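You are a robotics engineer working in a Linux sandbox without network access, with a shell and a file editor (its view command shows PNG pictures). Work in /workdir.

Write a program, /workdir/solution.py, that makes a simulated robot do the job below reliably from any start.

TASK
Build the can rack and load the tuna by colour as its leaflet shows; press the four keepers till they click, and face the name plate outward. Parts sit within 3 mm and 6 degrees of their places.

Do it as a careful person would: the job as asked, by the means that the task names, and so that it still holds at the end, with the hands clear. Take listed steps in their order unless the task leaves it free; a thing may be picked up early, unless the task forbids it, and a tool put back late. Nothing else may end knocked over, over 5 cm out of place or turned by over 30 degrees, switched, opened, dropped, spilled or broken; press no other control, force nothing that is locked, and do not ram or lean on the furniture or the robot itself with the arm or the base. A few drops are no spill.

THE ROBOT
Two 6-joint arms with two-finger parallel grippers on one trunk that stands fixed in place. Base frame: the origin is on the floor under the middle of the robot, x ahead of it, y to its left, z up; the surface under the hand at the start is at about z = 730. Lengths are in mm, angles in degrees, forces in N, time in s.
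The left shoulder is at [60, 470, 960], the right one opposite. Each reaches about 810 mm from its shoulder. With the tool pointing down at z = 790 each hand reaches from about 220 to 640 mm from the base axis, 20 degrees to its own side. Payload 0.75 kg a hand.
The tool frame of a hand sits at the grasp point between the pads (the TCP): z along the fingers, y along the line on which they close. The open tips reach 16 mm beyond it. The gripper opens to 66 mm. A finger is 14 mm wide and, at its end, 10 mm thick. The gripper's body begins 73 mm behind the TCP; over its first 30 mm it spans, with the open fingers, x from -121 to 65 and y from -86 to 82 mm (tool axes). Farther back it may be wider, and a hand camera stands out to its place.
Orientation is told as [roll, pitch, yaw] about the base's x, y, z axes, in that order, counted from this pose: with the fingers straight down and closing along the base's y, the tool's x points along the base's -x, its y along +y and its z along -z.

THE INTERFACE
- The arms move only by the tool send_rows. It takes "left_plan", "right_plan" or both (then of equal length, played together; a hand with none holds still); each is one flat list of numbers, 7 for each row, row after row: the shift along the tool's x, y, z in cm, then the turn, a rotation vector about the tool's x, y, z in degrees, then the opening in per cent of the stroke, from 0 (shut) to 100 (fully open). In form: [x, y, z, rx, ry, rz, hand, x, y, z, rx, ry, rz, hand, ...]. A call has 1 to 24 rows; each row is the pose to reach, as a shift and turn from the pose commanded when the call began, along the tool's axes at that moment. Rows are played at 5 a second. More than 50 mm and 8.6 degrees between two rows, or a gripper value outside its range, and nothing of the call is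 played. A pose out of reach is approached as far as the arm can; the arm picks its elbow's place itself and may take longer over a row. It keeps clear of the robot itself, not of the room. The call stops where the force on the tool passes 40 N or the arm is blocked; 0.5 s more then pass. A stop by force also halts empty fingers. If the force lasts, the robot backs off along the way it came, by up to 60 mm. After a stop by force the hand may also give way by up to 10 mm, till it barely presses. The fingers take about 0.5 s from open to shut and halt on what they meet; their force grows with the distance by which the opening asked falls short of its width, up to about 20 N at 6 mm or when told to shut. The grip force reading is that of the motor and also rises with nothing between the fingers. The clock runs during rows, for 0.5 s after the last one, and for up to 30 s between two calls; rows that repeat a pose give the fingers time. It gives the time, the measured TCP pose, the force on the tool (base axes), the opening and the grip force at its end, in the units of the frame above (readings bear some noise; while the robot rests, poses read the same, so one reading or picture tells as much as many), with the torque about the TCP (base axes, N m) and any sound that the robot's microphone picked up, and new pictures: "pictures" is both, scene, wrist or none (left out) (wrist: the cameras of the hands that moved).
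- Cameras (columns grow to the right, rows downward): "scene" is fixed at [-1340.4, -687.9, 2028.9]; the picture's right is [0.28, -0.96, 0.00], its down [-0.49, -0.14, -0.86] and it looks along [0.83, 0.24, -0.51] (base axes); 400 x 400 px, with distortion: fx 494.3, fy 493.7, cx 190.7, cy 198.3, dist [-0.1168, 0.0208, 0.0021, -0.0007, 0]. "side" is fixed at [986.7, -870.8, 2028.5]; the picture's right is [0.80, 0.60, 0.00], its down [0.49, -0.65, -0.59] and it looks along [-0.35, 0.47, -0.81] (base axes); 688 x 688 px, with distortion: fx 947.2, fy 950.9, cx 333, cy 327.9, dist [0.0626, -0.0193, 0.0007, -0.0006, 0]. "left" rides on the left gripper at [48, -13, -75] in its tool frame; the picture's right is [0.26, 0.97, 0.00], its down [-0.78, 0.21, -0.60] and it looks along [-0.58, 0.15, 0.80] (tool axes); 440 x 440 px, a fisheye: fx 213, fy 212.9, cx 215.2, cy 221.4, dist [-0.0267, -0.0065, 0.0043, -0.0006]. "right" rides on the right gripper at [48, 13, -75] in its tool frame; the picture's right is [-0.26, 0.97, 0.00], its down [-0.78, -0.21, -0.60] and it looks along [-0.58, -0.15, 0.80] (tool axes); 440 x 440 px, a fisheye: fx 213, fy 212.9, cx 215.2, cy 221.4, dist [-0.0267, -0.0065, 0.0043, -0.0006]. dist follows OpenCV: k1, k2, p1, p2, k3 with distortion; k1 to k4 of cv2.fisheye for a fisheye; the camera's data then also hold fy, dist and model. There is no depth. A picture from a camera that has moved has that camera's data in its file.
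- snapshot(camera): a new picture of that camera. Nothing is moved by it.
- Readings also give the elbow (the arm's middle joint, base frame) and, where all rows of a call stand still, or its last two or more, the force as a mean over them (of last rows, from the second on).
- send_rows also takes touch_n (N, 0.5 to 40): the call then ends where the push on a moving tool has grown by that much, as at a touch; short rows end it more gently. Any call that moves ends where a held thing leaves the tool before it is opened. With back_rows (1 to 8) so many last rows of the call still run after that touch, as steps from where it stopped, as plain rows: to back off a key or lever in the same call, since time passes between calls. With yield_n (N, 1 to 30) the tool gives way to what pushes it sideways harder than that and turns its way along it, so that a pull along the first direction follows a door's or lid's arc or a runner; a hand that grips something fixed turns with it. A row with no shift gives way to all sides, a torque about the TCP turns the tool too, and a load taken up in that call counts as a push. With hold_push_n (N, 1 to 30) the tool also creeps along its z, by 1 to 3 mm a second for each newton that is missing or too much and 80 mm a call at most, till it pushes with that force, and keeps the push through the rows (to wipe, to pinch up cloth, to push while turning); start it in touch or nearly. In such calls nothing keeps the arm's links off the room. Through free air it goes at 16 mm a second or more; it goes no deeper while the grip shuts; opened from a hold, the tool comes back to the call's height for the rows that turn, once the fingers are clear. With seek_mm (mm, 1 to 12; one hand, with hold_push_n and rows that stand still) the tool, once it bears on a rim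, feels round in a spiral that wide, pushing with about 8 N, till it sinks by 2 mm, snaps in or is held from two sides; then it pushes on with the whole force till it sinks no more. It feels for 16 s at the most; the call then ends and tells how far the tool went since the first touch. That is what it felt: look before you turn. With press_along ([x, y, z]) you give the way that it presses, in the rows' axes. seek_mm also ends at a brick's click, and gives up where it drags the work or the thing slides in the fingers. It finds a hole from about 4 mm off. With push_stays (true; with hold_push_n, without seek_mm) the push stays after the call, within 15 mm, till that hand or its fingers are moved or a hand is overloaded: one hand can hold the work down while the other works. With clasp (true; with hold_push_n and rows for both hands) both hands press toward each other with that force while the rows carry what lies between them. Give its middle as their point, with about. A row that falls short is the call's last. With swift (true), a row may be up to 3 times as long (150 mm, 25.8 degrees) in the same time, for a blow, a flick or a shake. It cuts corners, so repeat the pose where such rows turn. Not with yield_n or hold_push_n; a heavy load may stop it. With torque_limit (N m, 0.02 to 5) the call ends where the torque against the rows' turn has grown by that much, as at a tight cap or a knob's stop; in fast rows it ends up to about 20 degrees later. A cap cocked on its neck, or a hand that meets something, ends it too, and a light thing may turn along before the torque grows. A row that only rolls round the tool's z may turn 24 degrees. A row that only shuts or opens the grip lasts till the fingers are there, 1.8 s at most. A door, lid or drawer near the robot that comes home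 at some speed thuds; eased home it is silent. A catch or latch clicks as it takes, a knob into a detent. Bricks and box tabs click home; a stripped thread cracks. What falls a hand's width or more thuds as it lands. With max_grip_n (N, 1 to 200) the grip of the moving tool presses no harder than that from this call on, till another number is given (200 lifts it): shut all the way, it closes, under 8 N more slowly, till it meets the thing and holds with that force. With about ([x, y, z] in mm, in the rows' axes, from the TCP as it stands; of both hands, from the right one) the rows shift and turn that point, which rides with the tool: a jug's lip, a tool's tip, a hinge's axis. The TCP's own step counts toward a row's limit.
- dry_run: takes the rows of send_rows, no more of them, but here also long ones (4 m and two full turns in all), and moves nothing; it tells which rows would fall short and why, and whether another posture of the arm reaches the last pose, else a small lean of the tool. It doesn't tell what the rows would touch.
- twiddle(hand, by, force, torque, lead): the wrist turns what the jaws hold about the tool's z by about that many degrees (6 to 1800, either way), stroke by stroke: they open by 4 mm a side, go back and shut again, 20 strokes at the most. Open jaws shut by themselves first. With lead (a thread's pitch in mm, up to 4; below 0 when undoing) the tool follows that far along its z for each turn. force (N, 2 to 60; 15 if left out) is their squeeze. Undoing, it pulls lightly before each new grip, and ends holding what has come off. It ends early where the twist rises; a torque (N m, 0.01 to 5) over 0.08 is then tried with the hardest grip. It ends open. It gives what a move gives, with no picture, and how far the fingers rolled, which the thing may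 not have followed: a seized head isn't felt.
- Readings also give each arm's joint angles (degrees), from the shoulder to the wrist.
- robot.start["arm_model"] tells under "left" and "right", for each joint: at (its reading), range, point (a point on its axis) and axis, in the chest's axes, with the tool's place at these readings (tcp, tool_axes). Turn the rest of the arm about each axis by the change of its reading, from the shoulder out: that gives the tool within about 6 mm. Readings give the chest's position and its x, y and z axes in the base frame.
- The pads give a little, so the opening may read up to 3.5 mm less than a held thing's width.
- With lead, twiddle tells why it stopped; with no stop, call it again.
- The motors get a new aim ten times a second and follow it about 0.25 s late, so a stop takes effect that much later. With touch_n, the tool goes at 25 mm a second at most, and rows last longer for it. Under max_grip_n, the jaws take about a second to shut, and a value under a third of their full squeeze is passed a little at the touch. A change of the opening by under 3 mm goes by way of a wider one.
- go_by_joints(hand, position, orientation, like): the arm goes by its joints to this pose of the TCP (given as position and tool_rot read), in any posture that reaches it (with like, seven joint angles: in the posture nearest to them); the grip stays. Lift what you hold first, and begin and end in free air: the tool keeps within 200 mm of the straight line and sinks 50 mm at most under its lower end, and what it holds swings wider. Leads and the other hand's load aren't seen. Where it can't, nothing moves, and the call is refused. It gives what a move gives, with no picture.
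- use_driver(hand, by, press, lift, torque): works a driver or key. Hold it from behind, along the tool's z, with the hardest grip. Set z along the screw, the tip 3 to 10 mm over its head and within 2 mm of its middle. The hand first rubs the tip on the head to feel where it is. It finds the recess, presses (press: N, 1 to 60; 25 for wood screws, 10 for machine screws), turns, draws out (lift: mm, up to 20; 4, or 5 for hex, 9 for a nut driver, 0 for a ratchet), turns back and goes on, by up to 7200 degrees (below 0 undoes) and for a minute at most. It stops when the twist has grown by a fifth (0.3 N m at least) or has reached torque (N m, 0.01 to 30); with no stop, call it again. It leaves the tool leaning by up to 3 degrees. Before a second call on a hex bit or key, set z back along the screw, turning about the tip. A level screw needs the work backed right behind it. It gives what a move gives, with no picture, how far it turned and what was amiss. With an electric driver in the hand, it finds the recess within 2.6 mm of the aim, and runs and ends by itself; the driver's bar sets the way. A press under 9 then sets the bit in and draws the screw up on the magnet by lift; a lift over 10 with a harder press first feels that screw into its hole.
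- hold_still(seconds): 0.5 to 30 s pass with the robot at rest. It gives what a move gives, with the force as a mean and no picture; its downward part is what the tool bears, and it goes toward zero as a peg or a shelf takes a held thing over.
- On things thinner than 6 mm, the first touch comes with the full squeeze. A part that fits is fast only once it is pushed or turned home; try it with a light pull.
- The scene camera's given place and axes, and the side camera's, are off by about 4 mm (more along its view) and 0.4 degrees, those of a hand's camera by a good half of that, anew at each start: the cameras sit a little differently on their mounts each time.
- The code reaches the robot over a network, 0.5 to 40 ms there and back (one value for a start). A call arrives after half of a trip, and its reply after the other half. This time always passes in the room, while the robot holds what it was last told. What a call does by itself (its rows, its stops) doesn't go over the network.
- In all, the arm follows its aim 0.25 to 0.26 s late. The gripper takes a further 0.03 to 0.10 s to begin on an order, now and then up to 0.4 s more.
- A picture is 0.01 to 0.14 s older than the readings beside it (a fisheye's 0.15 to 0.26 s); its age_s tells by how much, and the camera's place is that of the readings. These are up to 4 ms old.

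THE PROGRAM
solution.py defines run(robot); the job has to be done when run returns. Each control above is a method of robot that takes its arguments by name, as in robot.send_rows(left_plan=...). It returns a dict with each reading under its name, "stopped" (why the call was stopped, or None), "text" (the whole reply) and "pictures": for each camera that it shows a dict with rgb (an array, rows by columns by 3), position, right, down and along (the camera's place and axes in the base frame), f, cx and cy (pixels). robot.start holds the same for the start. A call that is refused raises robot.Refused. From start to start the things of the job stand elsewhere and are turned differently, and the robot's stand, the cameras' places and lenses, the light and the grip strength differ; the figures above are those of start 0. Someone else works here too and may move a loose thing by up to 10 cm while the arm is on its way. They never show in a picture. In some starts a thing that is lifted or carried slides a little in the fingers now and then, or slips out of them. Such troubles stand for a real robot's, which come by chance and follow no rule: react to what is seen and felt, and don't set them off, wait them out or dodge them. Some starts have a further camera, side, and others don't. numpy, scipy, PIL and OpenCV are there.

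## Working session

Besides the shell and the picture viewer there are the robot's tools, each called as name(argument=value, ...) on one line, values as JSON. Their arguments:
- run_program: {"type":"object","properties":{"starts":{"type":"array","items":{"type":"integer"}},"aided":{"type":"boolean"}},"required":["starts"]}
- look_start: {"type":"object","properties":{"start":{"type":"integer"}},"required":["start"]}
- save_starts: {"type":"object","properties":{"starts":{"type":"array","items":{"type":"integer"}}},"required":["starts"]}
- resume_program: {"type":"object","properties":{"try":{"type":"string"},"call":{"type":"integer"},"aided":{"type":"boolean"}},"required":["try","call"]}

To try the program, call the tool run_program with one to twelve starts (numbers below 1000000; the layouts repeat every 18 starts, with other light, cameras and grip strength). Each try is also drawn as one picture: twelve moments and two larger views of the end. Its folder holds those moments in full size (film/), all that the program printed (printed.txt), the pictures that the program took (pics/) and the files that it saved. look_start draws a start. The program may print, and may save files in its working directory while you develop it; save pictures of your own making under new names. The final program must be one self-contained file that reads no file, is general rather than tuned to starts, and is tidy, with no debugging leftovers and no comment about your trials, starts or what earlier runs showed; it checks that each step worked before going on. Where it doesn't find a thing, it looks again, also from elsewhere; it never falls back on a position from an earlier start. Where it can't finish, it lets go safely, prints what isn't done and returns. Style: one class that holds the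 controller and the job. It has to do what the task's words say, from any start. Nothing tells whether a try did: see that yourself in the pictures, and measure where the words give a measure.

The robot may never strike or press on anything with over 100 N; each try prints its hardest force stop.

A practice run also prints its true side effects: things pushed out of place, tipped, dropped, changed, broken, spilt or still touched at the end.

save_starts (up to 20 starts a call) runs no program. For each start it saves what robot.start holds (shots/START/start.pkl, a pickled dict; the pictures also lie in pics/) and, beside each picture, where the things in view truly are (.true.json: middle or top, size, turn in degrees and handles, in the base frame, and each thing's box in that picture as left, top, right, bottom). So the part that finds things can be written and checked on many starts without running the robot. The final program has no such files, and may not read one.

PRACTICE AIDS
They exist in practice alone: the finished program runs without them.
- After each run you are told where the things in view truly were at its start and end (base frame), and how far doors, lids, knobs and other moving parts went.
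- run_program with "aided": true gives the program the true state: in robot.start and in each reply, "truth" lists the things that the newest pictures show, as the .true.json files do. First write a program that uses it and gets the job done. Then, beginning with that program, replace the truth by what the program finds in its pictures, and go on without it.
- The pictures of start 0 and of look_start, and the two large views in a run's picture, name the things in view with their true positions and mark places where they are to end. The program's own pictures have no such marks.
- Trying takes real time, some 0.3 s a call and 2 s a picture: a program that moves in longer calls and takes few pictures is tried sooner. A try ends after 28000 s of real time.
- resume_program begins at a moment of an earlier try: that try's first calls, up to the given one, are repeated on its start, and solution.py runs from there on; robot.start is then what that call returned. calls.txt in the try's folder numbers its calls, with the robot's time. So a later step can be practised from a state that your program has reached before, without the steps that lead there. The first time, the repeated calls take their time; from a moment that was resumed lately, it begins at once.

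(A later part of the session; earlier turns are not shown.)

```bash
cd /workdir && cat src/f_parts.py
```

```text
# ---------------------------------------------------------------- the parts of the kit

MAT = 12.0
GROOVE, SLOT = 12.0, 12.0  # depths
PANEL = (57.5, 13, 33.6)  # the name's field: half its width, its lower and its upper edge
LOW, HIGH = 42.0, 87.0  # a side's steps
HALF_TURNS = [np.eye(4), pose(yaw=180)]


def skews(outward=0, rate=0.0, others=(0,), drops=(0,)):
    """Ways to depart from a pose, as rows: degrees away from the shoulder, about the tool's x and z, mm higher up, the cost."""
    signed = sorted({*others, *np.negative(others)})
    slants = [(a, 0, 0) for a in range(2, outward + 1, 2)] + [(0, b, c) for b in signed for c in signed]
    return np.array([(*slant, drop, rate * np.linalg.norm(slant) + 0.7 * drop) for slant in slants for drop in drops])


LOOSE = skews(16, 0.3, (0, 6, 12, 20, 28, 36))  # a part that lies free turns to fit the fingers


def new_kind(name, shape, rests, **facts):
    """A sort of part. `rests` are its ways to lie, as a turn and the height of its origin; the first is on its stand."""
    kind = Record(
        name=name, shape=shape, rests=[pose(Z * height, turn(by)) for by, height in rests], count=1, stand=None,
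        symmetries=[np.eye(4)], rolls=False, weight=0.15, centre=np.zeros(3), grasps=[],
        least=60,  # pixels of edge that a picture has to show
        match=0.45, sure=0.55,  # the merit of a fit where the part is expected, and anywhere
        paint=0.6, doubt=(2.0, 1.5),  # the share in its colour; how unsure its height and tilt are at first
        label=None, colours={}, twins=[np.eye(4)],  # colours with the way that they face; poses with the same outline
        lift=32.0, entry=12.0, push=2.0,  # how high it clears its stand and its place; how deep it sinks in, and how hard
        long=None, ends=0 * X,  # the corner of its foot that goes in first; its ends
        taking=skews(16, 0.6), setting=skews())  # how far aslant it may be taken off its stand and set into its place
    vars(kind).update(facts)
    kind.symmetries = np.array(kind.symmetries)
    rim = np.unique(np.vstack([shape.corners, shape.edges[::5, 0]]).round(), axis=0)
    kind.balls = np.column_stack([rim, np.zeros(len(rim))])[distinct(rim, 9, 90)]
    return kind


def add_grasps(kind, points, closing, approach, leans, width, short=0.0, dip=0.0, cost=0.0):
    """Grips on the points, or so far short of them, leaning about the closing axis, as far as the hand fits.

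    The hand is sent `dip` deeper than that, so that the tips touch the ground beside a thin part.
    """
    for point, lean, flip in itertools.product(points, leans, (1, -1)):
        along = turn(closing * lean) @ approach
        axes = np.array([np.cross(flip * closing, along), flip * closing, along]).T
        tool = pose(point - axes @ (PAD + short * Z), axes)
        if room(moved(tool, hand_balls(width + 3)), [(kind.shape, np.eye(4))]) > 0:
            kind.grasps.append(Record(number=len(kind.grasps), tool=tool, width=width, dip=dip, cost=cost))


def rolls(step):
    return [pose(axes=turn(Y * roll)) @ pose(yaw=yaw) for roll in range(0, 360, step) for yaw in (0, 180)]


def plinth_kind():
    """Origin in the middle of its top; x points away from the name slot."""
    shape = add_block(new_shape('red'), (-94, -128, -20), (94, 128, 0))
    add_outline(shape, -94, 94, -128, 128, 1)
    add_outline(shape, -87.3, -82.2, -60.5, 60.5, -1)
    for y in (-112, 112):
        add_outline(shape, -74.35, 82.35, y - 7.5, y + 7.5, -1)
    return new_kind('plinth', shape, [(0 * Z, 20)], doubt=(0.5, 0.15), least=200, match=0.28, twins=HALF_TURNS)


def mat_kind():
    shape, rim = add_block(new_shape('green'), (-168, -408, -MAT), (168, 408, 0)), new_shape('')
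    add_outline(shape, -168, 168, -408, 408, 1, 8)
    for side in (-1, 1):
        add_block(rim, (168 * side - 4, -412, -MAT), (168 * side + 4, 412, 0))
        add_block(rim, (-172, 408 * side - 4, -MAT), (172, 408 * side + 4, 0))
    return new_kind('mat', shape, [], rim=rim, spots=np.mgrid[-150:151:15, -390:391:15, :1].reshape(3, -1).T)


def furniture():
    """The table, and the robot's own platform with the bases of its arms."""
    shape = add_block(new_shape(''), (150, -900, TABLE - 60), (1200, 900, TABLE))
    for y in (-470, 470):
        add_block(shape, (-40, y - 85, 840), (145, y + 85, 1010))
    return add_block(shape, (-240, -612, 768), (187, 612, 852))


def surroundings():
    """The pale table round the mat, and the leaflet that leans back behind it, in the mat's frame."""
    shape = new_shape('white')
    for x0, y0, x1, y1 in ((-400, -700, 500, -408), (-400, -408, -168, 408), (168, -408, 500, 408)):
        add_block(shape, (x0, y0, -MAT - 1), (x1, y1, -MAT))
    return add_solid(shape, [(x, y, z) for x, z in ((200, -MAT), (355, 260), (400, 260), (400, -MAT)) for y in (-185, 250)])


def side_kind():
    """Origin in the middle of its foot; x points to the high step."""
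    shape, profile = new_shape('white'), [(-78, 0)]
    for hole, top in ((-39, LOW), (39, HIGH)):
        add_block(shape, (hole - 39, -6, 0), (hole + 39, 6, top - 12))
        for a, b in ((-39, -29.5), (-18.5, 18.5), (29.5, 39)):
            add_block(shape, (hole + a, -6, top - 12), (hole + b, 6, top))
        add_circle(shape, np.array([hole, 0, top]), Z, 2.8, 12, 'hole')
        notch = ((-6.65, 0), (-5.5, 3), (-5.5, 12), (5.5, 12), (5.5, 3), (6.65, 0))
        profile += [(hole - 39, top), *((hole + n + x, top - z) for n in (-24, 24) for x, z in notch), (hole + 39, top)]
    points = np.array([(x, 0, z) for x, z in profile + [(78, 0)]], float)
    normals = unit(np.cross(np.roll(points, -1, 0) - points, Y))
    for a, b, before, normal in zip(points, np.roll(points, -1, 0), np.roll(normals, 1, 0), normals):
        for face in (-Y, Y):
            add_line(shape, a + 6 * face, b + 6 * face, normal, face)
        if np.cross(before, normal)[1] > 0.7:
            add_line(shape, a - 6 * Y, a + 6 * Y, before, normal)
    kind = new_kind('side', shape, [(0 * Z, 4), (X * 90, 6), (X * -90, 6)], count=2, weight=0.8, long=78 * X, ends=78 * X, push=4.0, entry=GROOVE, taking=skews(16, 2.5),
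                    centre=np.array([13.6, 0, 36]), stand=add_block(new_shape(''), (-52, -20, -4), (52, 20, 13)))
    add_grasps(kind, [(x, 0, z) for x, z in ((-63, 20), (-39, 30), (-12, 27), (14, 42), (14, 60), (39, 70), (62, 58))],
               Y, -Z, range(-75, 76, 15), 12)
    for face in (Y, -Y):
        add_grasps(kind, [(-39, 0, LOW / 2)], Z, face, range(-45, 46, 15), LOW, 5.0)
    return kind


def rod_kind():
    shape = new_shape('black')
    add_drum(shape, -120, 120, 5)
    for y in range(-100, 101, 50):
        add_drum(shape, y - 3.5, y + 3.5, 8.7)
        add_tube(shape, y - 3.5, y + 3.5, 8.7, 4)
        for end in (-Y, Y):
            add_circle(shape, y * Y + 3.5 * end, end, 8.7, 24, 'rim')
    kind = new_kind('rod', shape, [(0 * Z, 17), (0 * Z, 8.7)], count=4, weight=0.6, ends=112 * Y, push=0.5, setting=skews(drops=(0, 5)), rolls=True, symmetries=rolls(5),
                    stand=add_block(new_shape(''), (-25, -110, -17), (25, 110, -12)))
    add_grasps(kind, [25 * Y, 75 * Y], X, -Z, range(-60, 61, 20), 10)
    add_grasps(kind, [30 * Y], X, -Z, (-39, -34), 10, 4.0, cost=3.0)
    return kind


def keeper_kind():
    """Origin under the middle of its bar, where it bears on the side."""
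    shape = new_shape('dark')
    add_box(shape, (-34, -6, 0), (34, 6, 11))
    add_box(shape, (-11, 6.2, -12), (11, 9.2, 11))
    add_box(shape, (-11, -9.2, -12), (11, -6.2, 11))
    drop_seams(shape)
    kind = new_kind('keeper', shape, [(0 * Z, 12), (X * 90, 9.2), (X * 180, 11)], count=4, doubt=(4.0, 6.0), paint=0.65, match=0.36, push=3.0,
                    symmetries=HALF_TURNS)
    add_grasps(kind, [3 * Z], Y, -Z, range(0, 76, 15), 18.4)
    add_grasps(kind, [5 * Z], Y, -Z, (0, 20, 40), 18.4, 3.0, cost=0.5)
    add_grasps(kind, [(4, 0, 4)], Y, -Z, (45, 53, 61), 18.4, 4.0, cost=1.5)
    add_grasps(kind, [(8, 0, 5.5)], Y, -Z, (61, 69), 18.4, 3.5, cost=2.5)
    add_grasps(kind, [(11, 0, 7)], Y, -Z, (60, 65), 18.4, 4.0, cost=4.5)
    add_grasps(kind, [-6 * Z], Y, Z, range(0, 61, 15), 18.4)
    add_grasps(kind, [(25, 0, 5.5)], Y, -Z, range(-15, 106, 15), 12, 2.5)
    add_grasps(kind, [(25, 0, 4)], Y, Z, range(-60, 16, 15), 12, 4.0)
    add_grasps(kind, [(25, 0, 5.5)], Z, -X, range(-90, 91, 15), 11, 3.0)
    add_grasps(kind, [(0, 7.7, -7)], X, Z, range(-135, 136, 15), 22, cost=1.0)
    add_grasps(kind, [(0, 7.7, -7.5)], X, Z, range(-135, 136, 15), 22, 3.0, cost=1.5)
    tips = [pose(11 * Z, turn(by) @ DOWN) @ pose(yaw=yaw) @ pose((-PAD[0], 0, -TIP)) for yaw in (0, 90)
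            for by in itertools.product((-30, -15, 0, 15, 30), (0, 15, 30), [0])]
    kind.presses = [Record(number=-1, tool=tool, width=0, cost=0.0) for tool in tips]
    return kind


def plate_kind():
    """Origin in the middle of its foot; the name faces along -x."""
    shape = new_shape('white')
    add_box(shape, (-1.5, -60, 0), (1.5, 60, 36))
    panel = np.array([(-1.5, -PANEL[0], PANEL[1]), (-1.5, -PANEL[0], PANEL[2]), (-1.5, PANEL[0], PANEL[2]), (-1.5, PANEL[0], PANEL[1])])
    for a, b in zip(panel, np.roll(panel, -1, axis=0)):
        add_line(shape, a, b, -X, -X, unit(np.cross(X, b - a)))
    label = np.array([[(1.5 * face, y, z), face * X] for face in (-1, 1)
                      for y in (-53, -50, -47, -44, 44, 47, 50, 53) for z in range(17, 30, 2)])
    kind = new_kind('plate', shape, [(0 * Z, 4), (Y * 90, 1.5), (Y * -90, 1.5)], centre=18 * Z, label=label, colours={'navy': -X, 'white': X}, twins=HALF_TURNS, paint=0.3, long=60 * Y, ends=60 * Y, entry=SLOT, setting=skews(drops=(0, 5)),
                    stand=add_block(new_shape(''), (-14, -35, -4), (14, 35, 10)))
    add_grasps(kind, [(0, y, 26) for y in (-48, -25, 0, 25, 48)], X, -Z, range(-75, 76, 15), 3)
    for side in (-1, 1):
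        add_grasps(kind, [(0, 54.5 * side, 30.5)], X, -Z, side * np.array([-33, -37, -41, -45]), 3, cost=1.5)
    for face in (X, -X):
        add_grasps(kind, [(0, y, 18) for y in (-30, 30)], Z, face, range(-30, 31, 15), 36, 9.0, 2.5)
    return kind


def can_kind():
    shape = new_shape('colour')
    add_drum(shape, -16.5, 16.5, 32.5)
    add_tube(shape, -11.5, 11.5, 31.8, 8)
    for end in (-Y, Y):
        add_circle(shape, 11.5 * end, end, 31.8, 64, 'band')
    label = np.array([[31.8 * out + y * Y, out] for out in (turn(Y * a) @ X for a in range(0, 360, 6)) for y in (-9, -3, 3, 9)])
    kind = new_kind('can', shape, [(0 * Z, 36.7), (0 * Z, 32.5), (X * 90, 16.5)], count=8, colours=dict.fromkeys(HUES, 0 * X), sure=0.75, setting=skews(8, 0.6), label=label, weight=1.0, lift=45.0, entry=22.0, push=0.5, rolls=True,
                    symmetries=rolls(15), stand=add_block(new_shape(''), (-36, -31, -37), (36, 31, -22)))
    add_grasps(kind, [11 * Z, 17 * Z, 23 * Z], Y, -Z, [0], 33)
    add_grasps(kind, [27 * Z], Y, -Z, [0], 33, cost=2.0)
    add_grasps(kind, [(0, 10, 18)], X, -Y, range(-30, 31, 15), 59.5, cost=15.0)
    return kind


def leaflet():
    """The places to fill, step by step, in the plinth's frame."""
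    places = [('side', None, (4, y, -GROOVE)) for y in (-112, 112)]
    steps = ((43, HIGH - GROOVE), (-35, LOW - GROOVE))
    places += [('rod', None, (x + notch, 0, z - 7)) for x, z in steps for notch in (24, -24)]
    places += [('keeper', None, (x, y, z)) for x, z in steps for y in (112, -112)]
    places += [('plate', None, (-84.3, 0, -SLOT))]
    for (x, z), colours in zip(steps, (('blue', 'yellow'), ('red', 'green'))):
        places += [('can', colours[y < 0], (x, y, z - 7 + 28.8)) for y in (25, 75, -25, -75)]
    places = [Record(number=number, name=name, colour=colour, local=pose(at), base=None, part=None, unlatched=False) for number, (name, colour, at) in enumerate(places)]
    for place in places:
        if place.name == 'keeper':
            place.base = places[int(place.local[1, 3] > 0)]
    return places


def twist(kind, grip, tools):
    """What it costs that the weight of a part, gripped so, turns it between the fingers at these tool poses."""
    torque = np.cross(apply(inv(grip), kind.centre) - PAD, tools[..., 2, :3])
    return kind.weight * np.abs(torque[..., 1]) / 25 + np.linalg.norm(torque, axis=-1) / 50


def unrolled(kind, at, like):
    """The pose `at`, for a round part rolled about its axis to be most like the other."""
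    return at @ pose(axes=turn(Y * turn_vector(inv(at) @ like)[1])) if kind.rolls else at


def squared(held, grip):
    """A part's pose in the tool's frame once the shutting fingers have centred it and laid its faces to theirs."""
    closing, point = held[:3, :3] @ grip[:3, 1], apply(held @ grip, PAD)
    flat = pose(point * (1, 0, 1), turn(np.degrees(np.cross(closing, Y))))
    return flat @ pose(-point) @ held


def seating(kind, attempt):
    """Steps from over a place into it, in its frame. A long foot goes in by one corner and slides home."""
    aside = 0.8 * (attempt > 1) * turn(Z * 137 * attempt) @ X
    if kind.long is None:
        return [pose(aside + (kind.entry + 4) * Z), pose(aside)]
    corner = kind.long * (-1) ** attempt
    along = unit(corner)
    tilt = turn(np.cross(Z, along) * np.degrees(4 / np.linalg.norm(corner)))
    stages = ((-3, 4, tilt), (-3, -4, tilt), (2, -4.5, tilt), (1.5, -5.5, None), (0, -kind.entry, None))
    return [pose(corner + aside + slide * along + (kind.entry + height) * Z, axes) @ pose(-corner) for slide, height, axes in stages]


def misfit(kind, at):
    """The shift and the turn by which a part at this pose, in its place's frame, is off."""
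    nearest = max(at @ kind.symmetries, key=np.trace)
    return at[:3, 3], turn_vector(unrolled(kind, nearest, np.eye(4)))
```

```bash
cd /workdir && cat src/j4_plan.py src/j5_skills.py
```

```text
    # ------------------------------------------------------------ choosing grasps

    def stations(self, arm, part, at, grasps, skews, lenience=0.0):
        """For each grasp, the cheapest way for the arm to hold the part at `at`, or in a pose like it."""
        kind, things = part.kind, self.things(part)
        exact = at @ kind.symmetries @ np.array([grasp.tool for grasp in grasps])[:, None]
        outward = unit(np.cross(Z, np.einsum('...ji,...j', exact[..., :3, :3], exact[..., :3, 3] - arm.shoulder)))
        slants = turns(outward[:, :, None] * skews[:, :1] + skews[:, 1:3] @ (X, Z))
        slants[..., :3, 3] = -0.12 * np.abs(skews[:, 1:2]) * Z
        tools = exact[:, :, None] @ pose(PAD) @ slants @ pose(-PAD)
        tools[..., 2, 3] += skews[:, 3]
        qs = self.joints(arm, np.stack([tools, tools @ pose(-45 * Z), pose(kind.lift * Z) @ tools], axis=-3))
        costs = strain(qs, lenience + np.array([0, 2, 2])).max(axis=-1) + 0.002 * np.abs(qs[..., 0, :] - arm.q).max(axis=-1)
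        costs += skews[:, 4] + 1 + tools[..., 2, 2]
        costs[(tools[..., 2, 2] > -0.15) | (np.ptp(qs, axis=-2).max(axis=-1) > 40)] = np.inf
        costs += [grasp.cost + twist(kind, grasp.tool, tool) for grasp, tool in zip(grasps, tools)]
        found = []
        for grasp, tool, q, cost in sorted(zip(grasps, tools, qs, costs), key=lambda entry: entry[3].min()):
            best = Record(cost=min([option.cost for option in found], default=np.inf) + 9, grasp=None)
            for k in zip(*np.unravel_index(np.argsort(cost, axis=None)[:60], cost.shape)):
                if cost[k] + 1.2 >= best.cost:
                    break
                play, space, balls = self.fit_hand(arm, q[k], grasp.width, things)
                spare = play - 0.2 * np.linalg.norm(skews[k[1], :3])
                if space > 0.5 - lenience / 2 and spare > 2:
                    total = cost[k] + 4 / (max(space, 0) + 1) + 6 / spare + max(0, 8 - apart(balls, self.clutter())) / 2
                    if total < best.cost:
                        best = Record(cost=total, arm=arm, part=part, grasp=grasp, symmetry=kind.symmetries[k[0]], play=play,
                                      tool=inv(at) @ tool[k], drop=skews[k[1], 3])
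            found += [best] if best.grasp else []
        return found

    def fit_hand(self, arm, stops, width, things):
        """How much wider than the width the hand can be opened at these postures; the room that is left; the hand's balls."""
        balls = self.balls(arm, stops[0], width + 6)
        if (space := room(balls, things, 12)) < -1:
            return 6, space, balls
        for play in np.minimum((22, 15, 10, 6), OPEN - width):
            balls = np.vstack([self.balls(arm, stop, width + play) for stop in (*stops, stops[:2].mean(axis=0))])
            if (space := room(balls, things, 12)) > 3:
                break
        return play, space, balls

    def meeting(self, kind, giver, given, taken, things):
        """The cheapest way to pass a part from the giver's grasp to the other hand's in the air; or None."""
        taker, grips = self.other(giver), kind.symmetries @ taken.tool
        lines = (given.tool - grips)[:, :3] @ (0, 0, -200, 1) * giver.side
        wide = np.linalg.norm(lines, axis=1)
        if wide.max() < 220:
            return None
        level = turns(unit(np.cross(lines, Y)) * np.degrees(np.arccos(unit(lines)[:, 1:2].clip(-1, 1))))
        ats = turns(np.outer(range(0, 360, 30), Y))[:, None] @ level
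        ats[..., :3, 3] = (min(self.where(self.plinth)[0, 3] - 70, 470), 0, 950) - (ats @ grips @ (*PAD, 1))[..., :3]
        costs, qs = np.where(wide < 220, np.inf, (400 - wide) / 150), []
        for arm, tools, grasp in ((giver, ats @ given.tool, given), (taker, ats @ grips, taken)):
            near, far = self.joints(arm, np.array([tools, tools @ pose(-55 * Z)]))
            costs = costs + (strain(near) + strain(far)) / 2 + twist(kind, grasp.tool, tools)
            costs[np.abs(near - far).max(axis=-1) > 35] = np.inf
            qs.append(near)
        costs += 0.002 * np.abs(qs[0] - giver.q).max(axis=-1)
        held, best = moved(given.tool, np.vstack([hand_balls(round(given.width + play)) for play in (0, 12)])), Record(cost=np.inf)
        taking = np.vstack([moved(pose(-back * Z), hand_balls(round(taken.width + play))) for back, play in ((0, 0), (0, 16), (20, 16))])
        for n in np.argsort(costs.min(axis=0)):
            k = costs[:, n].argmin(), n
            if costs[k] + 2.4 >= best.cost:
                break
            space = apart(held, moved(grips[n], taking))
            cost = costs[k] + 2 + 12 / (space + 1) + 3 * max(0, 6 - space) if space > 4 else np.inf
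            if cost < best.cost:
                balls = [self.balls(giver, qs[0][k], OPEN), self.balls(taker, qs[1][k], OPEN), moved(ats[k], kind.balls)]
                if room(np.vstack(balls), things) > 20:
                    best = Record(cost=cost, arm=taker, grasp=taken, symmetry=kind.symmetries[n], play=16, tool=grips[n], at=ats[k])
        return best if best.cost < np.inf else None

    def as_held(self, part):
        return Record(number=-1, tool=inv(part.local), width=part.width, cost=0.0)

    def plan(self, parts, place):
        """A chain of steps that takes one of the parts to the place: the hold, passes, the setting down. Or None."""
        return self.cheapest(parts, self.goal(place), 0.0) or self.cheapest(parts, self.goal(place), 3.0)

    def cheapest(self, parts, goal, lenience):
        part, kind = parts[0], parts[0].kind
        ends = [end for arm in self.arms for end in self.stations(arm, part, goal, kind.grasps, kind.setting, lenience)]
        if part.parent in self.arms:
            starts = [Record(cost=0.0, arm=part.parent, part=part, grasp=self.as_held(part))]
            for end in self.stations(part.parent, part, goal, [starts[0].grasp], kind.setting, 3.0):
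                end.cost += 4 * part.refused - 2
                ends.append(end)
        else:
            stood = [fixture.parent for fixture in self.fixtures]
            starts = [start for part in parts for arm in self.arms for start in
                      self.stations(arm, part, self.where(part), kind.grasps, kind.taking if part in stood else LOOSE, lenience)]
            for start in starts:
                tried = start.part.tried.count((start.arm.name, start.grasp.number))
                start.cost += 3 * (tried + start.part.failures + 1 - start.part.share)
        return self.search(part, starts, ends) if starts and ends else None

    def search(self, part, starts, ends):
        """Best-first search for the cheapest chain from a start to an end. A pass is worked out when its turn comes."""
        kind, things, order = part.kind, self.things(), itertools.count()
        endings, reached, queue = {(end.arm.name, id(end.grasp)): end for end in ends}, set(), []

        def enqueue(chain, arm, grasp, pending):
            ending = endings.get((arm.name, id(grasp)), Record(cost=np.inf))
            hope = min(ending.cost, *(end.cost + PASS * (1 + (end.arm is arm)) for end in ends))
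            heapq.heappush(queue, (sum(step.cost for step in chain) + PASS * pending + hope, next(order), chain, arm, grasp, pending))

        for start in starts:
            enqueue([start], start.arm, start.grasp, False)
        while queue:
            _, _, chain, arm, grasp, pending = heapq.heappop(queue)
            key = arm and (arm.name, id(grasp))
            if key is None:
                return chain
            if key in reached:
                continue
            if pending:
                step = self.meeting(kind, chain[-1].arm, chain[-1].grasp, grasp, things)
                if step:
                    step.cost += grasp.cost + 3 * part.tried.count((arm.name, grasp.number))
                    enqueue([*chain, step], arm, grasp, False)
                continue
            reached.add(key)
            if key in endings:
                whole = [*chain, endings[key]]
                heapq.heappush(queue, (sum(step.cost for step in whole), next(order), whole, None, None, False))
            for taken in kind.grasps:
                enqueue(chain, self.other(arm), taken, True)
        return None

    # ------------------------------------------------------------ handling the parts

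    def goal(self, place):
        """Where a place is; one that rests on another goes with that one's part."""
        if place.base and place.base.part:
            return self.where(place.base.part) @ inv(place.base.local) @ place.local
        return self.where(self.plinth) @ place.local

    def grab(self, part, step):
        """Bring the hand to the part, correcting by sight, and shut it. Whether it holds the part."""
        arm, grasp, first, giver = step.arm, step.grasp, self.where(part), part.parent
        offered = giver in self.arms

        def tool(back):
            return unrolled(part.kind, self.where(part), first) @ step.tool @ pose(-back * Z)

        def sighted(needed):
            seen = self.check(arm, part)
            return part.parent is giver and (offered or (seen if needed else seen is not False))

        near = next(back for back in range(4, 200, 4) if room(moved(tool(back), hand_balls(0)[:66]), [(part.shape, first)]) > 5)
        arm.grip = min(grasp.width + step.play, OPEN)
        if self.travel(arm, tool(max(45, near + 10)), not offered):
            stages = [near] * (near < 32) + [0]
            if (all(sighted(True) and self.settle(arm, tool(back), step.play / 5) for back in stages)
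                    and sighted(False) and self.settle(arm, tool(0), min(step.play / 4, 2.5), True)):
                if grasp.dip and not offered:
                    self.drive(arm, [self.joints(arm, tool(-grasp.dip))], [0 * Z])
                at = unrolled(part.kind, self.where(part), first) @ step.symmetry
                self.set_grip(arm, 0)
                if abs(arm.width + 0.7 - grasp.width) < min(3.5, 0.6 * grasp.width):
                    self.take_up(arm, part, grasp, at)
                    return True
                self.set_grip(arm, max(arm.width, grasp.width) + step.play)
            self.back_off(arm, 45)
        part.tried.append((arm.name, grasp.number))
        return False

    def take_up(self, arm, part, grasp, at):
        """From now on the part, which was at `at` before the fingers shut, rides with this hand."""
        hand = self.where(arm)
        self.leave_stand(part)
        self.believe(part, arm, hand @ squared(inv(hand) @ at, grasp.tool), (1.5, 0.4, 1.5), (1, 2, 1), hand @ pose(PAD))
        arm.load, part.width, part.handled, part.lost, part.refused = part, grasp.width, True, False, 0

    def back_off(self, arm, distance):
        """Draw the hand back along its fingers, or as far as the arm allows."""
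        return any(self.glide(arm, self.where(arm) @ pose(-share * distance * Z), 15) for share in (1, 0.7, 0.4))

    def holds(self, arm, *marks):
        """Whether the hand still holds its part; a picture tells how."""
        if arm.load:
            self.check(arm, arm.load, *marks)
        return arm.load is not None

    def lose(self, arm):
        """The hand's part has slipped out; it is to be looked for below."""
        part, arm.load = arm.load, None
        below = pose((*apply(self.where(part), part.shape.middle)[:2], TABLE + MAT), yaw=yaw_of(self.where(part)))
        self.believe(part, None, below @ part.kind.rests[-1], 20, 20)
        part.lost, part.tried = True, []

    def pick(self, step):
        arm, part = step.arm, step.part
        if self.grab(part, step):
            part.home = inv(self.where(self.mat)) @ self.where(part)
            self.glide(arm, shifted(self.where(arm), part.kind.lift * Z), 8)
            self.holds(arm)
        else:
            part.lost, part.failures = True, part.failures + 1

    def hand_over(self, part, step):
        """Pass the part to the other hand in the air."""
        giver, taker, width = part.parent, step.arm, part.width
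        offer = step.at @ inv(part.local)
        if apart(self.laden_balls(giver, self.joints(giver, offer)), self.laden_balls(taker, taker.q)) < 60:
            self.park(taker)
        if self.travel(giver, offer, False) and self.holds(giver) and self.grab(part, step):
            giver.load = None
            self.set_grip(giver, width + 12)
            self.back_off(giver, 60)
            self.park(giver)
            self.holds(taker)
        elif giver.load:
            part.failures += 0.5
            self.park(taker)

    def put(self, part, place, step):
        """Carry the part over its place, line it up by sight and seat it. Whether it sits."""
        arm, kind, first = part.parent, part.kind, part.local
        marks = [self.plinth] + [other.part for other in self.places if other.part and other.name in ('side', 'rod')]

        def tool(by):
            return self.goal(place) @ by @ step.tool @ first @ inv(unrolled(kind, part.local, first))

        def lined_up(by):
            for _ in range(3):
                if not (self.glide(arm, tool(by)) and self.holds(arm, *marks)):
                    return False
                if np.linalg.norm(apply(self.where(arm), PAD) - apply(tool(by), PAD)) < 2.5:
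                    break
            return True

        def hovering():
            return self.travel(arm, tool(pose(kind.lift * Z))) and self.holds(arm, *marks)

        if not hovering() or (self.plinth.misses and not (self.check_plinth(arm) and hovering())):
            return False
        ways, drift = [seating(kind, attempt) for attempt in range(8)], 0.0
        ways = [way for way in ways if all(strain(self.joints(arm, tool(by)), 4.0) < np.inf for by in way)]
        for attempt, (*way, home) in enumerate(ways[:4]):
            clicks = self.clicks
            if not lined_up(way[0]):
                break
            self.seat(arm, [tool(by) for by in (*way, shifted(home, -drift * Y))], kind.push)
            for push in (16, 28) if place.name == 'keeper' else ():
                if arm.load and self.clicks == clicks and self.height(part, place) < 7.5:
                    self.seat(arm, [tool(home)], push)
            if not self.holds(arm, *marks):
                break
            aside = kind.rolls * self.offset(part, place)[0][1]
            drift += 0.6 * np.clip(aside, -3, 3)
            sunk = self.height(part, place) < min(3 + step.drop + 1.5 * attempt, 8) and abs(aside) < 1.1 + 0.25 * attempt
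            if self.clicks > clicks or (sunk and place.name != 'keeper'):
                place.unlatched = False
                self.let_go(arm, step.play, 5.0 * (place.name == 'keeper'))
                return True
        if arm.load:
            self.glide(arm, shifted(self.where(arm), (kind.entry + 10) * Z), 8)
        return False

    def check_plinth(self, arm):
        """Clear the view and see whether the plinth is where it was; if not, look for it."""
        self.park(arm)
        middle = self.where(self.plinth)[:3, 3]
        view = self.look_at(middle, 280, 10)
        return (view and self.observe(view, self.plinth) and self.plinth.share > 0.55) or self.find_plinth(middle) is not None

    def seat(self, arm, tools, push):
        """Go slowly through the tool poses and end by pushing down with this force."""
        stops = [stop for a, b in zip([self.where(arm), *tools], tools) for stop in between(a, b, 1.5, 1.0)]
        ramp = np.linspace(0, 1, int(push / 3) + 3)[1:]
        pushes = np.outer(np.r_[np.zeros(len(stops)), ramp], -push * Z)
        return self.drive(arm, [self.joints(arm, stop) for stop in stops + stops[-1:] * len(ramp)], pushes)

    def offset(self, part, place):
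        return misfit(part.kind, inv(self.goal(place)) @ self.where(part))

    def height(self, part, place):
        """How far the part's highest end stands above where it belongs."""
        return apply(inv(self.goal(place)) @ self.where(part), np.outer((1, -1), part.kind.ends))[:, 2].max()

    def let_go(self, arm, play, push=0.0):
        """Ease the hand's push to this force, open it and draw it back."""
        part, arm.load = arm.load, None
        self.drive(arm, [arm.q], [-push * Z])
        self.believe(part, self.plinth, self.where(part), 1.5, 1.5)
        self.set_grip(arm, part.width + min(play, 12))
        self.back_off(arm, 55)

    def set_down(self, part):
        """Put a held part back where it was, or else on a free spot of the mat."""
        arm, kind, things, mat = part.parent, part.kind, self.things(), self.where(self.mat)
        rests = [*kind.rests[::-1], pose(axes=self.where(part)[:3, :3])]
        rests = [shifted(rest, -apply(rest, kind.shape.corners)[:, 2].min() * Z) for rest in rests]
        spots = sorted(self.mat.kind.spots[::3], key=lambda spot: np.linalg.norm(apply(mat, spot) - self.where(part)[:3, 3]))
        ats = (mat @ pose(spot, yaw=yaw) @ rest for spot in spots for yaw in range(0, 360, 45) for rest in rests)
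        clear = (at for at in ats if room(moved(shifted(at, 20 * Z), kind.balls), things) > 19)
        for at in itertools.islice(itertools.chain([mat @ part.home], clear), 400):
            for step in self.stations(arm, part, at, [self.as_held(part)], kind.taking, 3.0):
                way = [at @ by for by in seating(kind, 0)] if at[2, 2] > 0.99 else [at]
                if self.travel(arm, shifted(at, (kind.lift + 5) * Z) @ step.tool) and self.seat(arm, [stop @ step.tool for stop in way], 1.0):
                    self.let_go(arm, step.play)
                    self.believe(part, None, self.where(part), 3, 3)
                if not arm.load:
                    return

    def sits(self, part, place, leeway=0.0):
        shift, angle = self.offset(part, place)
        return (np.abs(shift) < (3.5, 1.9 + leeway if place.name == 'can' else 2.8, 3.5)).all() and np.linalg.norm(angle) < 5

    def judge(self, arm, part, place):
        """Count the place as filled if the part is seen to sit in it, or was heard to latch."""
        latched = place.name == 'keeper'
        seen = self.check(arm, part, self.plinth)
        for tilt, heading in ((25, 0), (25, 45), (25, -45)):
            if latched or (seen and self.sits(part, place)):
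                break
            view = self.look_at(self.goal(place)[:3, 3], 230, tilt, heading)
            if view:
                self.observe(view, self.plinth)
                seen = self.observe(view, part, SLACKS)
        if latched:
            self.believe(part, self.plinth, self.goal(place), 0.7, 1.0)
        if latched or (seen and self.sits(part, place)):
            part.place, place.part = place, part
        else:
            part.place, place.part, part.lost, part.failures = None, None, not seen, part.failures + 1

    def press(self, place):
        """Push a keeper home with the shut fingertips; one that is home already stays silent."""
        part = place.part
        steps = [step for arm in self.arms for step in self.stations(arm, part, self.goal(place), part.kind.presses, skews(), 3.0)]
        for step in sorted(steps, key=lambda step: step.cost)[:3]:
            arm, clicks = step.arm, self.clicks
            arm.grip = 0

            def tool(height):
                return self.goal(place) @ pose(height * Z) @ step.tool

            if self.travel(arm, tool(40)):
                self.check(arm, place.base.part, self.plinth, part)
                pressed = self.settle(arm, tool(7), 1.5) and self.seat(arm, [tool(0)], 18)
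                borne = np.linalg.norm(self.where(arm)[:3, 3] - tool(0)[:3, 3]) < 9
                self.back_off(arm, 45)
                if self.clicks > clicks or (pressed and borne):
                    place.unlatched = False
                    return
```

```bash
cd /workdir && cat src/j6_job.py src/j3_find.py
```

```text
    # ------------------------------------------------------------ the job

    def survey(self):
        """Find the plinth, the mat and the parts on and beside it."""
        view = self.find_plinth((530, -30))
        if view is None:
            return False
        self.lay_mat(view)
        standing = ['rod', 'side', 'plate', 'can']
        for number, look in enumerate(TOUR + ROUND[:10]):
            if number < len(TOUR) or self.lacking(standing):
                self.look_over(*look, self.lacking(standing) + [self.kinds['keeper']], 'standing')
        return True

    def loose(self, place):
        """The parts that could fill the place; if one of them is in a hand, only that."""
        parts = [part for part in self.parts if part.kind.name == place.name and place.colour in (None, part.colour)]
        return [part for part in parts if part.parent in self.arms] or [part for part in parts if not part.place and part.failures < 9]

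    def fetch(self, place, parts):
        """Pick up the part that gets to the place best, or first take a closer look at one."""
        lost, astray = [part for part in parts if part.lost], [part for part in parts if part.handled]
        steps = None if lost else astray and self.plan(astray, place) or self.plan(parts, place)
        if steps is None:
            part = min(lost or parts, key=lambda part: part.failures)
            part.failures += 3 * (not lost)
            self.inspect(part)
        elif place.name == 'keeper' and not steps[0].part.inspected:
            self.inspect(steps[0].part)
        else:
            self.pick(steps[0])

    def deliver(self, place, part):
        """Take a held part one stage nearer to its place; where that keeps failing, it is set down for a new start."""
        arm, failures, steps = part.parent, part.failures, self.plan([part], place)
        if steps and len(steps) > 2:
            self.hand_over(part, steps[1])
        elif steps and self.put(part, place, steps[1]):
            self.judge(arm, part, place)
        else:
            part.failures, part.refused = part.failures + 1, part.refused + 1
        if arm.load and (steps is None or part.failures // 4 > failures // 4):
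            self.set_down(part)

    def fill(self, place):
        """Bring a fitting part to the place, stage by stage, from however things stand."""
        looks = ((look, way) for tour in (TOUR, ROUND) for way in ('lying', 'tumbled') for look in tour)
        for _ in range(30):
            while not (place.part or self.loose(place)) and (search := next(looks, None)):
                self.look_over(*search[0], [self.kinds[place.name]], search[1])
            parts = self.loose(place)
            if place.part or not parts:
                break
            if parts[0].parent in self.arms:
                self.deliver(place, parts[0])
            else:
                self.fetch(place, parts)
        if all(other.part for other in self.places if other.name == place.name):
            for phantom in [part for part in self.parts if part.kind.name == place.name and not part.place]:
                self.forget(phantom)
        for keeper in self.places:
            if keeper.part and keeper.unlatched:
                self.press(keeper)
        return place.part is not None

    def review(self):
        """Look at the rack from both sides; a part that was seen amiss and never in its place is counted as not done."""
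        verdicts = {place.number: [] for place in self.places}
        for y in (-60, 60):
            view = self.look_at(apply(self.where(self.plinth), (-20, y, 60)), 260, 25)
            for place in self.places if view and self.observe(view, self.plinth) else ():
                if place.name in ('can', 'plate'):
                    seen = self.observe(view, place.part, SLACKS)
                    verdicts[place.number] += [] if seen is None else [seen and self.sits(place.part, place, 0.5)]
        for place in self.places:
            if verdicts[place.number] and not any(verdicts[place.number]):
                self.judge(view.arm, place.part, place)
        return all(place.part for place in self.places)

    def work(self):
        if self.survey():
            for _ in range(3):
                if not all(self.fill(place) for place in self.places) or self.review():
                    break

    def finish(self):
        """Empty the hands, take them away and tell what is not done."""
        for arm in self.arms:
            if arm.load:
                self.set_down(arm.load)
            self.park(arm)
        undone = [f"{place.colour or ''} {place.name} at {place.local[:2, 3].round().tolist()}".strip()
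                  for place in self.places if place.unlatched or not place.part]
        print('Not done: ' + ', '.join(undone) if undone else 'The rack is built and loaded.')


def run(robot):
    job = Job(robot)
    try:
        job.work()
    except robot.Refused as refusal:
        print('A call was refused:', refusal)
    job.finish()

    # ------------------------------------------------------------ finding the parts

    def viewpoint(self, arm, target, distance, sight):
        """Cost and tool pose for a look at the target, as nearly along `sight` as the arm allows."""
        options = []
        for tilt, heading, roll in itertools.product(range(0, 61, 10), range(-80, 81, 20), range(-180, 180, 30)):
            axes = turn(Z * heading) @ turn(-Y * tilt) @ DOWN
            off = np.degrees(np.arccos(min(1, axes[:, 2] @ sight)))
            if off < 45 and (tilt or not heading):
                tool = pose(target - distance * axes[:, 2], axes @ turn(Z * roll) @ turn(Y * 12)) @ pose(-arm.mount[:3, 3])
                q = self.joints(arm, tool)
                options.append((off + 10 * strain(q) + 0.06 * np.abs(q - arm.q).max(), q, tool))
        things, clutter = self.things(), self.clutter()
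        for cost, q, tool in sorted(options, key=lambda option: option[0]):
            if cost < np.inf and room(balls := self.balls(arm, q, OPEN), things) > 25 and apart(balls, clutter) > 15:
                return cost, tool
        return np.inf, None

    def look_at(self, target, distance, tilt=20, heading=0, arms=None):
        """A view of the target by the empty hand that gets there best, or None."""
        sight = turn(Z * heading) @ turn(-Y * tilt) @ -Z
        options = [(*self.viewpoint(arm, target, distance, sight), arm) for arm in arms or self.arms if not arm.load]
        for cost, tool, arm in sorted(options, key=lambda option: option[0] - 0.02 * option[2].side * target[1]):
            arm.grip = OPEN
            if tool is not None and self.travel(arm, tool):
                return self.picture(arm)
        return None

    def floor(self, places, anywhere=True):
        """The height of the ground at these places; nan where no part is looked for, on the mat or anywhere near it."""
        if self.mat is None:
            return np.full(len(places), TABLE + MAT)
        places = np.column_stack([places[:, :2], np.full(len(places), TABLE)])
        on_mat = apply(inv(self.where(self.mat)), places)[:, :2]
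        x, y = (np.abs(on_mat) - self.mat.shape.corners[-1, :2]).T
        beside = anywhere & (x < np.where(on_mat[:, 0] < 0, 30, 90)) & (y < 170)
        heights = np.where(np.maximum(x, y) < 0, TABLE + MAT, np.where(beside, TABLE, np.nan))
        if self.plinth in self.parts:
            inside = np.abs(apply(inv(self.where(self.plinth)), places)[:, :2]) < self.plinth.shape.corners[-1, :2]
            heights[inside.all(axis=1)] += 20 if anywhere else np.nan
        return heights

    def taken(self, kind, at, itself=None):
        """Whether a part there would lie inside one that is known."""
        others = [part for part in self.parts if part not in (self.mat, itself) and not part.lost]
        things, middle = [(part.shape, self.where(part)) for part in others], apply(at, kind.shape.middle)
        things += [(stand.shape, self.where(stand)) for stand in self.fixtures if stand.parent in others and stand.parent.kind is not kind]
        twins = [apply(self.where(part), kind.shape.middle) for part in others if part.kind is kind]
        return (room(moved(at, kind.balls), things) < -5 or room(np.array([[*middle, 0]]), things) < 1
                or any(np.linalg.norm(twin - middle) < 20 for twin in twins))

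    def candidates(self, view, kind, way, doubt):
        """Fits, best first, of parts of this kind that the view shows whole: 'standing', 'lying' any way or 'tumbled'."""
        camera, screens, fits = self.camera(view.arm), self.screens(view.arm, None), []
        root = np.kron(np.eye(2), camera[:3, :3].T) * np.r_[4, 4, doubt[0], doubt[1], doubt[1], 150 / kind.shape.radius]
        if kind.shape.look == 'dark':
            view = masked(view, [(self.mat.kind.rim, inv(camera) @ self.where(self.mat))])
        unknown = masked(view, [(part.shape, inv(camera) @ self.where(part)) for part in self.parts if part.kind.grasps and not part.lost])
        floor, tumbled = functools.partial(self.floor, anywhere=way != 'standing'), way == 'tumbled'
        for rest in {'standing': kind.rests[:1], 'lying': kind.rests, 'tumbled': kind.rests[bool(kind.stand):]}[way]:
            for rough, twin in itertools.product(sweep(unknown, kind.shape, rest, camera, floor, 2 * kind.count + 8, tumbled), kind.twins):
                rough, at = rough @ twin, inv(camera) @ rough @ twin
                if self.taken(kind, rough) or in_view(view, kind.shape, at, screens) < 0.55:
                    continue
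                stand = [(kind.stand, at)] if kind.stand and rest is kind.rests[0] else []
                fit = fit_shape(view, kind.shape, at, root @ root.T, screens + stand)
                if fit.seen < kind.least or fit.paint < kind.paint or fit.weakest < 0.3 or (kind.name == 'rod' and not fit.whole):
                    continue
                fit.colour = label_colour(view, kind, fit.at, screens + stand) if kind.colours else None
                fit.at, fit.stands = camera @ fit.at, bool(stand)
                if not tumbled:
                    fit.at = pose((*fit.at[:2, 3], rough[2, 3]), turn(Z * yaw_of(fit.at[:3, :3] @ rough[:3, :3].T)) @ rough[:3, :3])
                if fit.merit > kind.sure + 0.07 * tumbled + 0.2 * (fit.colour == 'white') and (fit.colour or not kind.colours):
                    fits.append(fit)
        return sorted(fits, key=lambda fit: -fit.merit - 0.3 * fit.weakest)

    def discover(self, view, kind, way):
        """Add the parts of this kind that the view shows and that are not known yet."""
        found, doubt = [], (10, 7) if way == 'tumbled' else kind.doubt
        for fit in self.candidates(view, kind, 'lying' if way == 'standing' and not kind.stand else way, doubt):
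            if not self.taken(kind, fit.at) and len(found) < kind.count:
                part = self.add_part(kind, fit.at, (8, 8, doubt[0]), (doubt[1], doubt[1], 4))
                part.colour = fit.colour
                if fit.stands:
                    self.fixtures.append(Record(shape=kind.stand, parent=part, local=np.eye(4)))
                if self.observe(view, part):
                    found.append(part)
                else:
                    self.forget(part)
        return found + self.discover(view, kind, way) if found and self.lacking([kind.name]) else found

    def forget(self, part):
        self.parts = [other for other in self.parts if other is not part]
        self.fixtures = [fixture for fixture in self.fixtures if fixture.parent is not part]

    def recognise(self, view):
        """Learn from all known things in the view; a loose part that is missed twice running is forgotten."""
        for part in list(self.parts):
            seen = self.observe(view, part) if part.parent not in self.arms else None
            at = inv(self.camera(view.arm)) @ self.where(part)
            plain = seen is False and in_view(view, part.shape, at, self.screens(view.arm, part)) > 0.8 and np.linalg.norm(at[:3, 3]) < 340
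            part.misses = 0 if seen else part.misses + plain
            if part.misses >= 2 and not (part.place or part.lost or part.parent in self.arms) and part not in (self.plinth, self.mat):
                self.forget(part)

    def find_plinth(self, near):
        """Look for the plinth round this place; what stands on it is believed to go with it. The view that shows it, or None."""
        kind, known = self.kinds['plinth'], self.parts
        for x, y in ((0, 0), (-60, 0), (60, 0), (0, -120), (0, 120), (0, -240), (0, 240), (-120, 0)):
            view = self.look_at(np.array([near[0] + x, near[1] + y, TABLE + MAT]), 300, 10)
            self.parts = [part for part in known if not self.plinth or self.plinth not in (part, part.parent)]
            fits = self.candidates(view, kind, 'lying', (10, 3)) if view else []
            self.parts = known
            if fits:
                self.plinth = self.plinth or self.add_part(kind, fits[0].at, 0, 0)
                self.believe(self.plinth, None, fits[0].at, (15, 15, 0.5), (0.15, 0.15, 4), pose(fits[0].at[:3, 3]))
                if self.observe(view, self.plinth):
                    return view
        return None

    def lay_mat(self, view):
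        """The mat lies across the table, somewhere under the plinth."""
        self.mat = self.add_part(mat_kind(), pose((*self.where(self.plinth)[:2, 3], TABLE + MAT)), (35, 20, 0.5), (0.1, 0.1, 1.5))
        self.fixtures.append(Record(shape=surroundings(), parent=self.mat, local=np.eye(4)))
        self.observe(view, self.mat)
        spots = np.mgrid[-200:300:20, -600:-200:20, 23:124:20, 14:15].reshape(4, -1).T
        self.unexplored = spots[(spots[:, 0] > 190) | (spots[:, 1] < -430)]

    def lacking(self, names):
        return [self.kinds[name] for name in names if sum(part.kind.name == name for part in self.parts) < self.kinds[name].count]

    def look_over(self, spot, tilt, heading, kinds, way):
        """Look at a spot of the mat for parts of these kinds."""
        view = self.look_at(apply(self.where(self.mat), (*spot, 0)), 280, tilt, heading)
        if view:
            self.recognise(view)
            for kind in kinds:
                self.discover(view, kind, way)

    def inspect(self, part):
        """Find a loose part anew from close by, however it lies now; failing that, look round its place."""
        kind, target = part.kind, apply(self.where(part), part.shape.middle)
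        looks = [(110 + 1.4 * kind.shape.radius, 30, 0), (280, 10, 0)] + [(280, 30, -50), (280, 30, 50), (380, 10, 0)] * part.lost
        self.leave_stand(part)
        for number, (distance, tilt, heading) in enumerate(looks):
            view = self.look_at(target, distance, tilt, heading)
            if view:
                self.forget(part)
                self.recognise(view)
                found = self.discover(view, kind, 'lying')
                found = found or self.discover(view, kind, 'tumbled') if part.lost and part.handled and number < 4 else found
                found = [new for new in found if kind.name != 'can' or new.colour == part.colour]
                for new in sorted(found, key=lambda new: np.linalg.norm(apply(self.where(new), kind.shape.middle) - target))[:1]:
                    if part.lost or np.linalg.norm(apply(self.where(new), kind.shape.middle) - target) < 25:
                        vars(new).update(tried=part.tried, handled=part.handled, inspected=not (part.lost and number),
                                         failures=part.failures + (number and not part.lost))
                        return
        self.forget(part)

    def leave_stand(self, part):
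        for fixture in self.fixtures:
            if fixture.parent is part:
                fixture.parent, fixture.local = self.mat, inv(self.where(self.mat)) @ self.where(part)

    def check(self, arm, part, *marks):
        """Take a picture and learn from it, first where the marks are. Whether the part was seen."""
        view = self.picture(arm)
        for mark in marks:
            self.loosen(mark, (0.15, 0.15, 0), 0.1 if mark.place else (0, 0, 0.03))
            mark.misses = (mark.misses + 1) * (self.observe(view, mark) is False)
        return self.observe(view, part, SLACKS)
```

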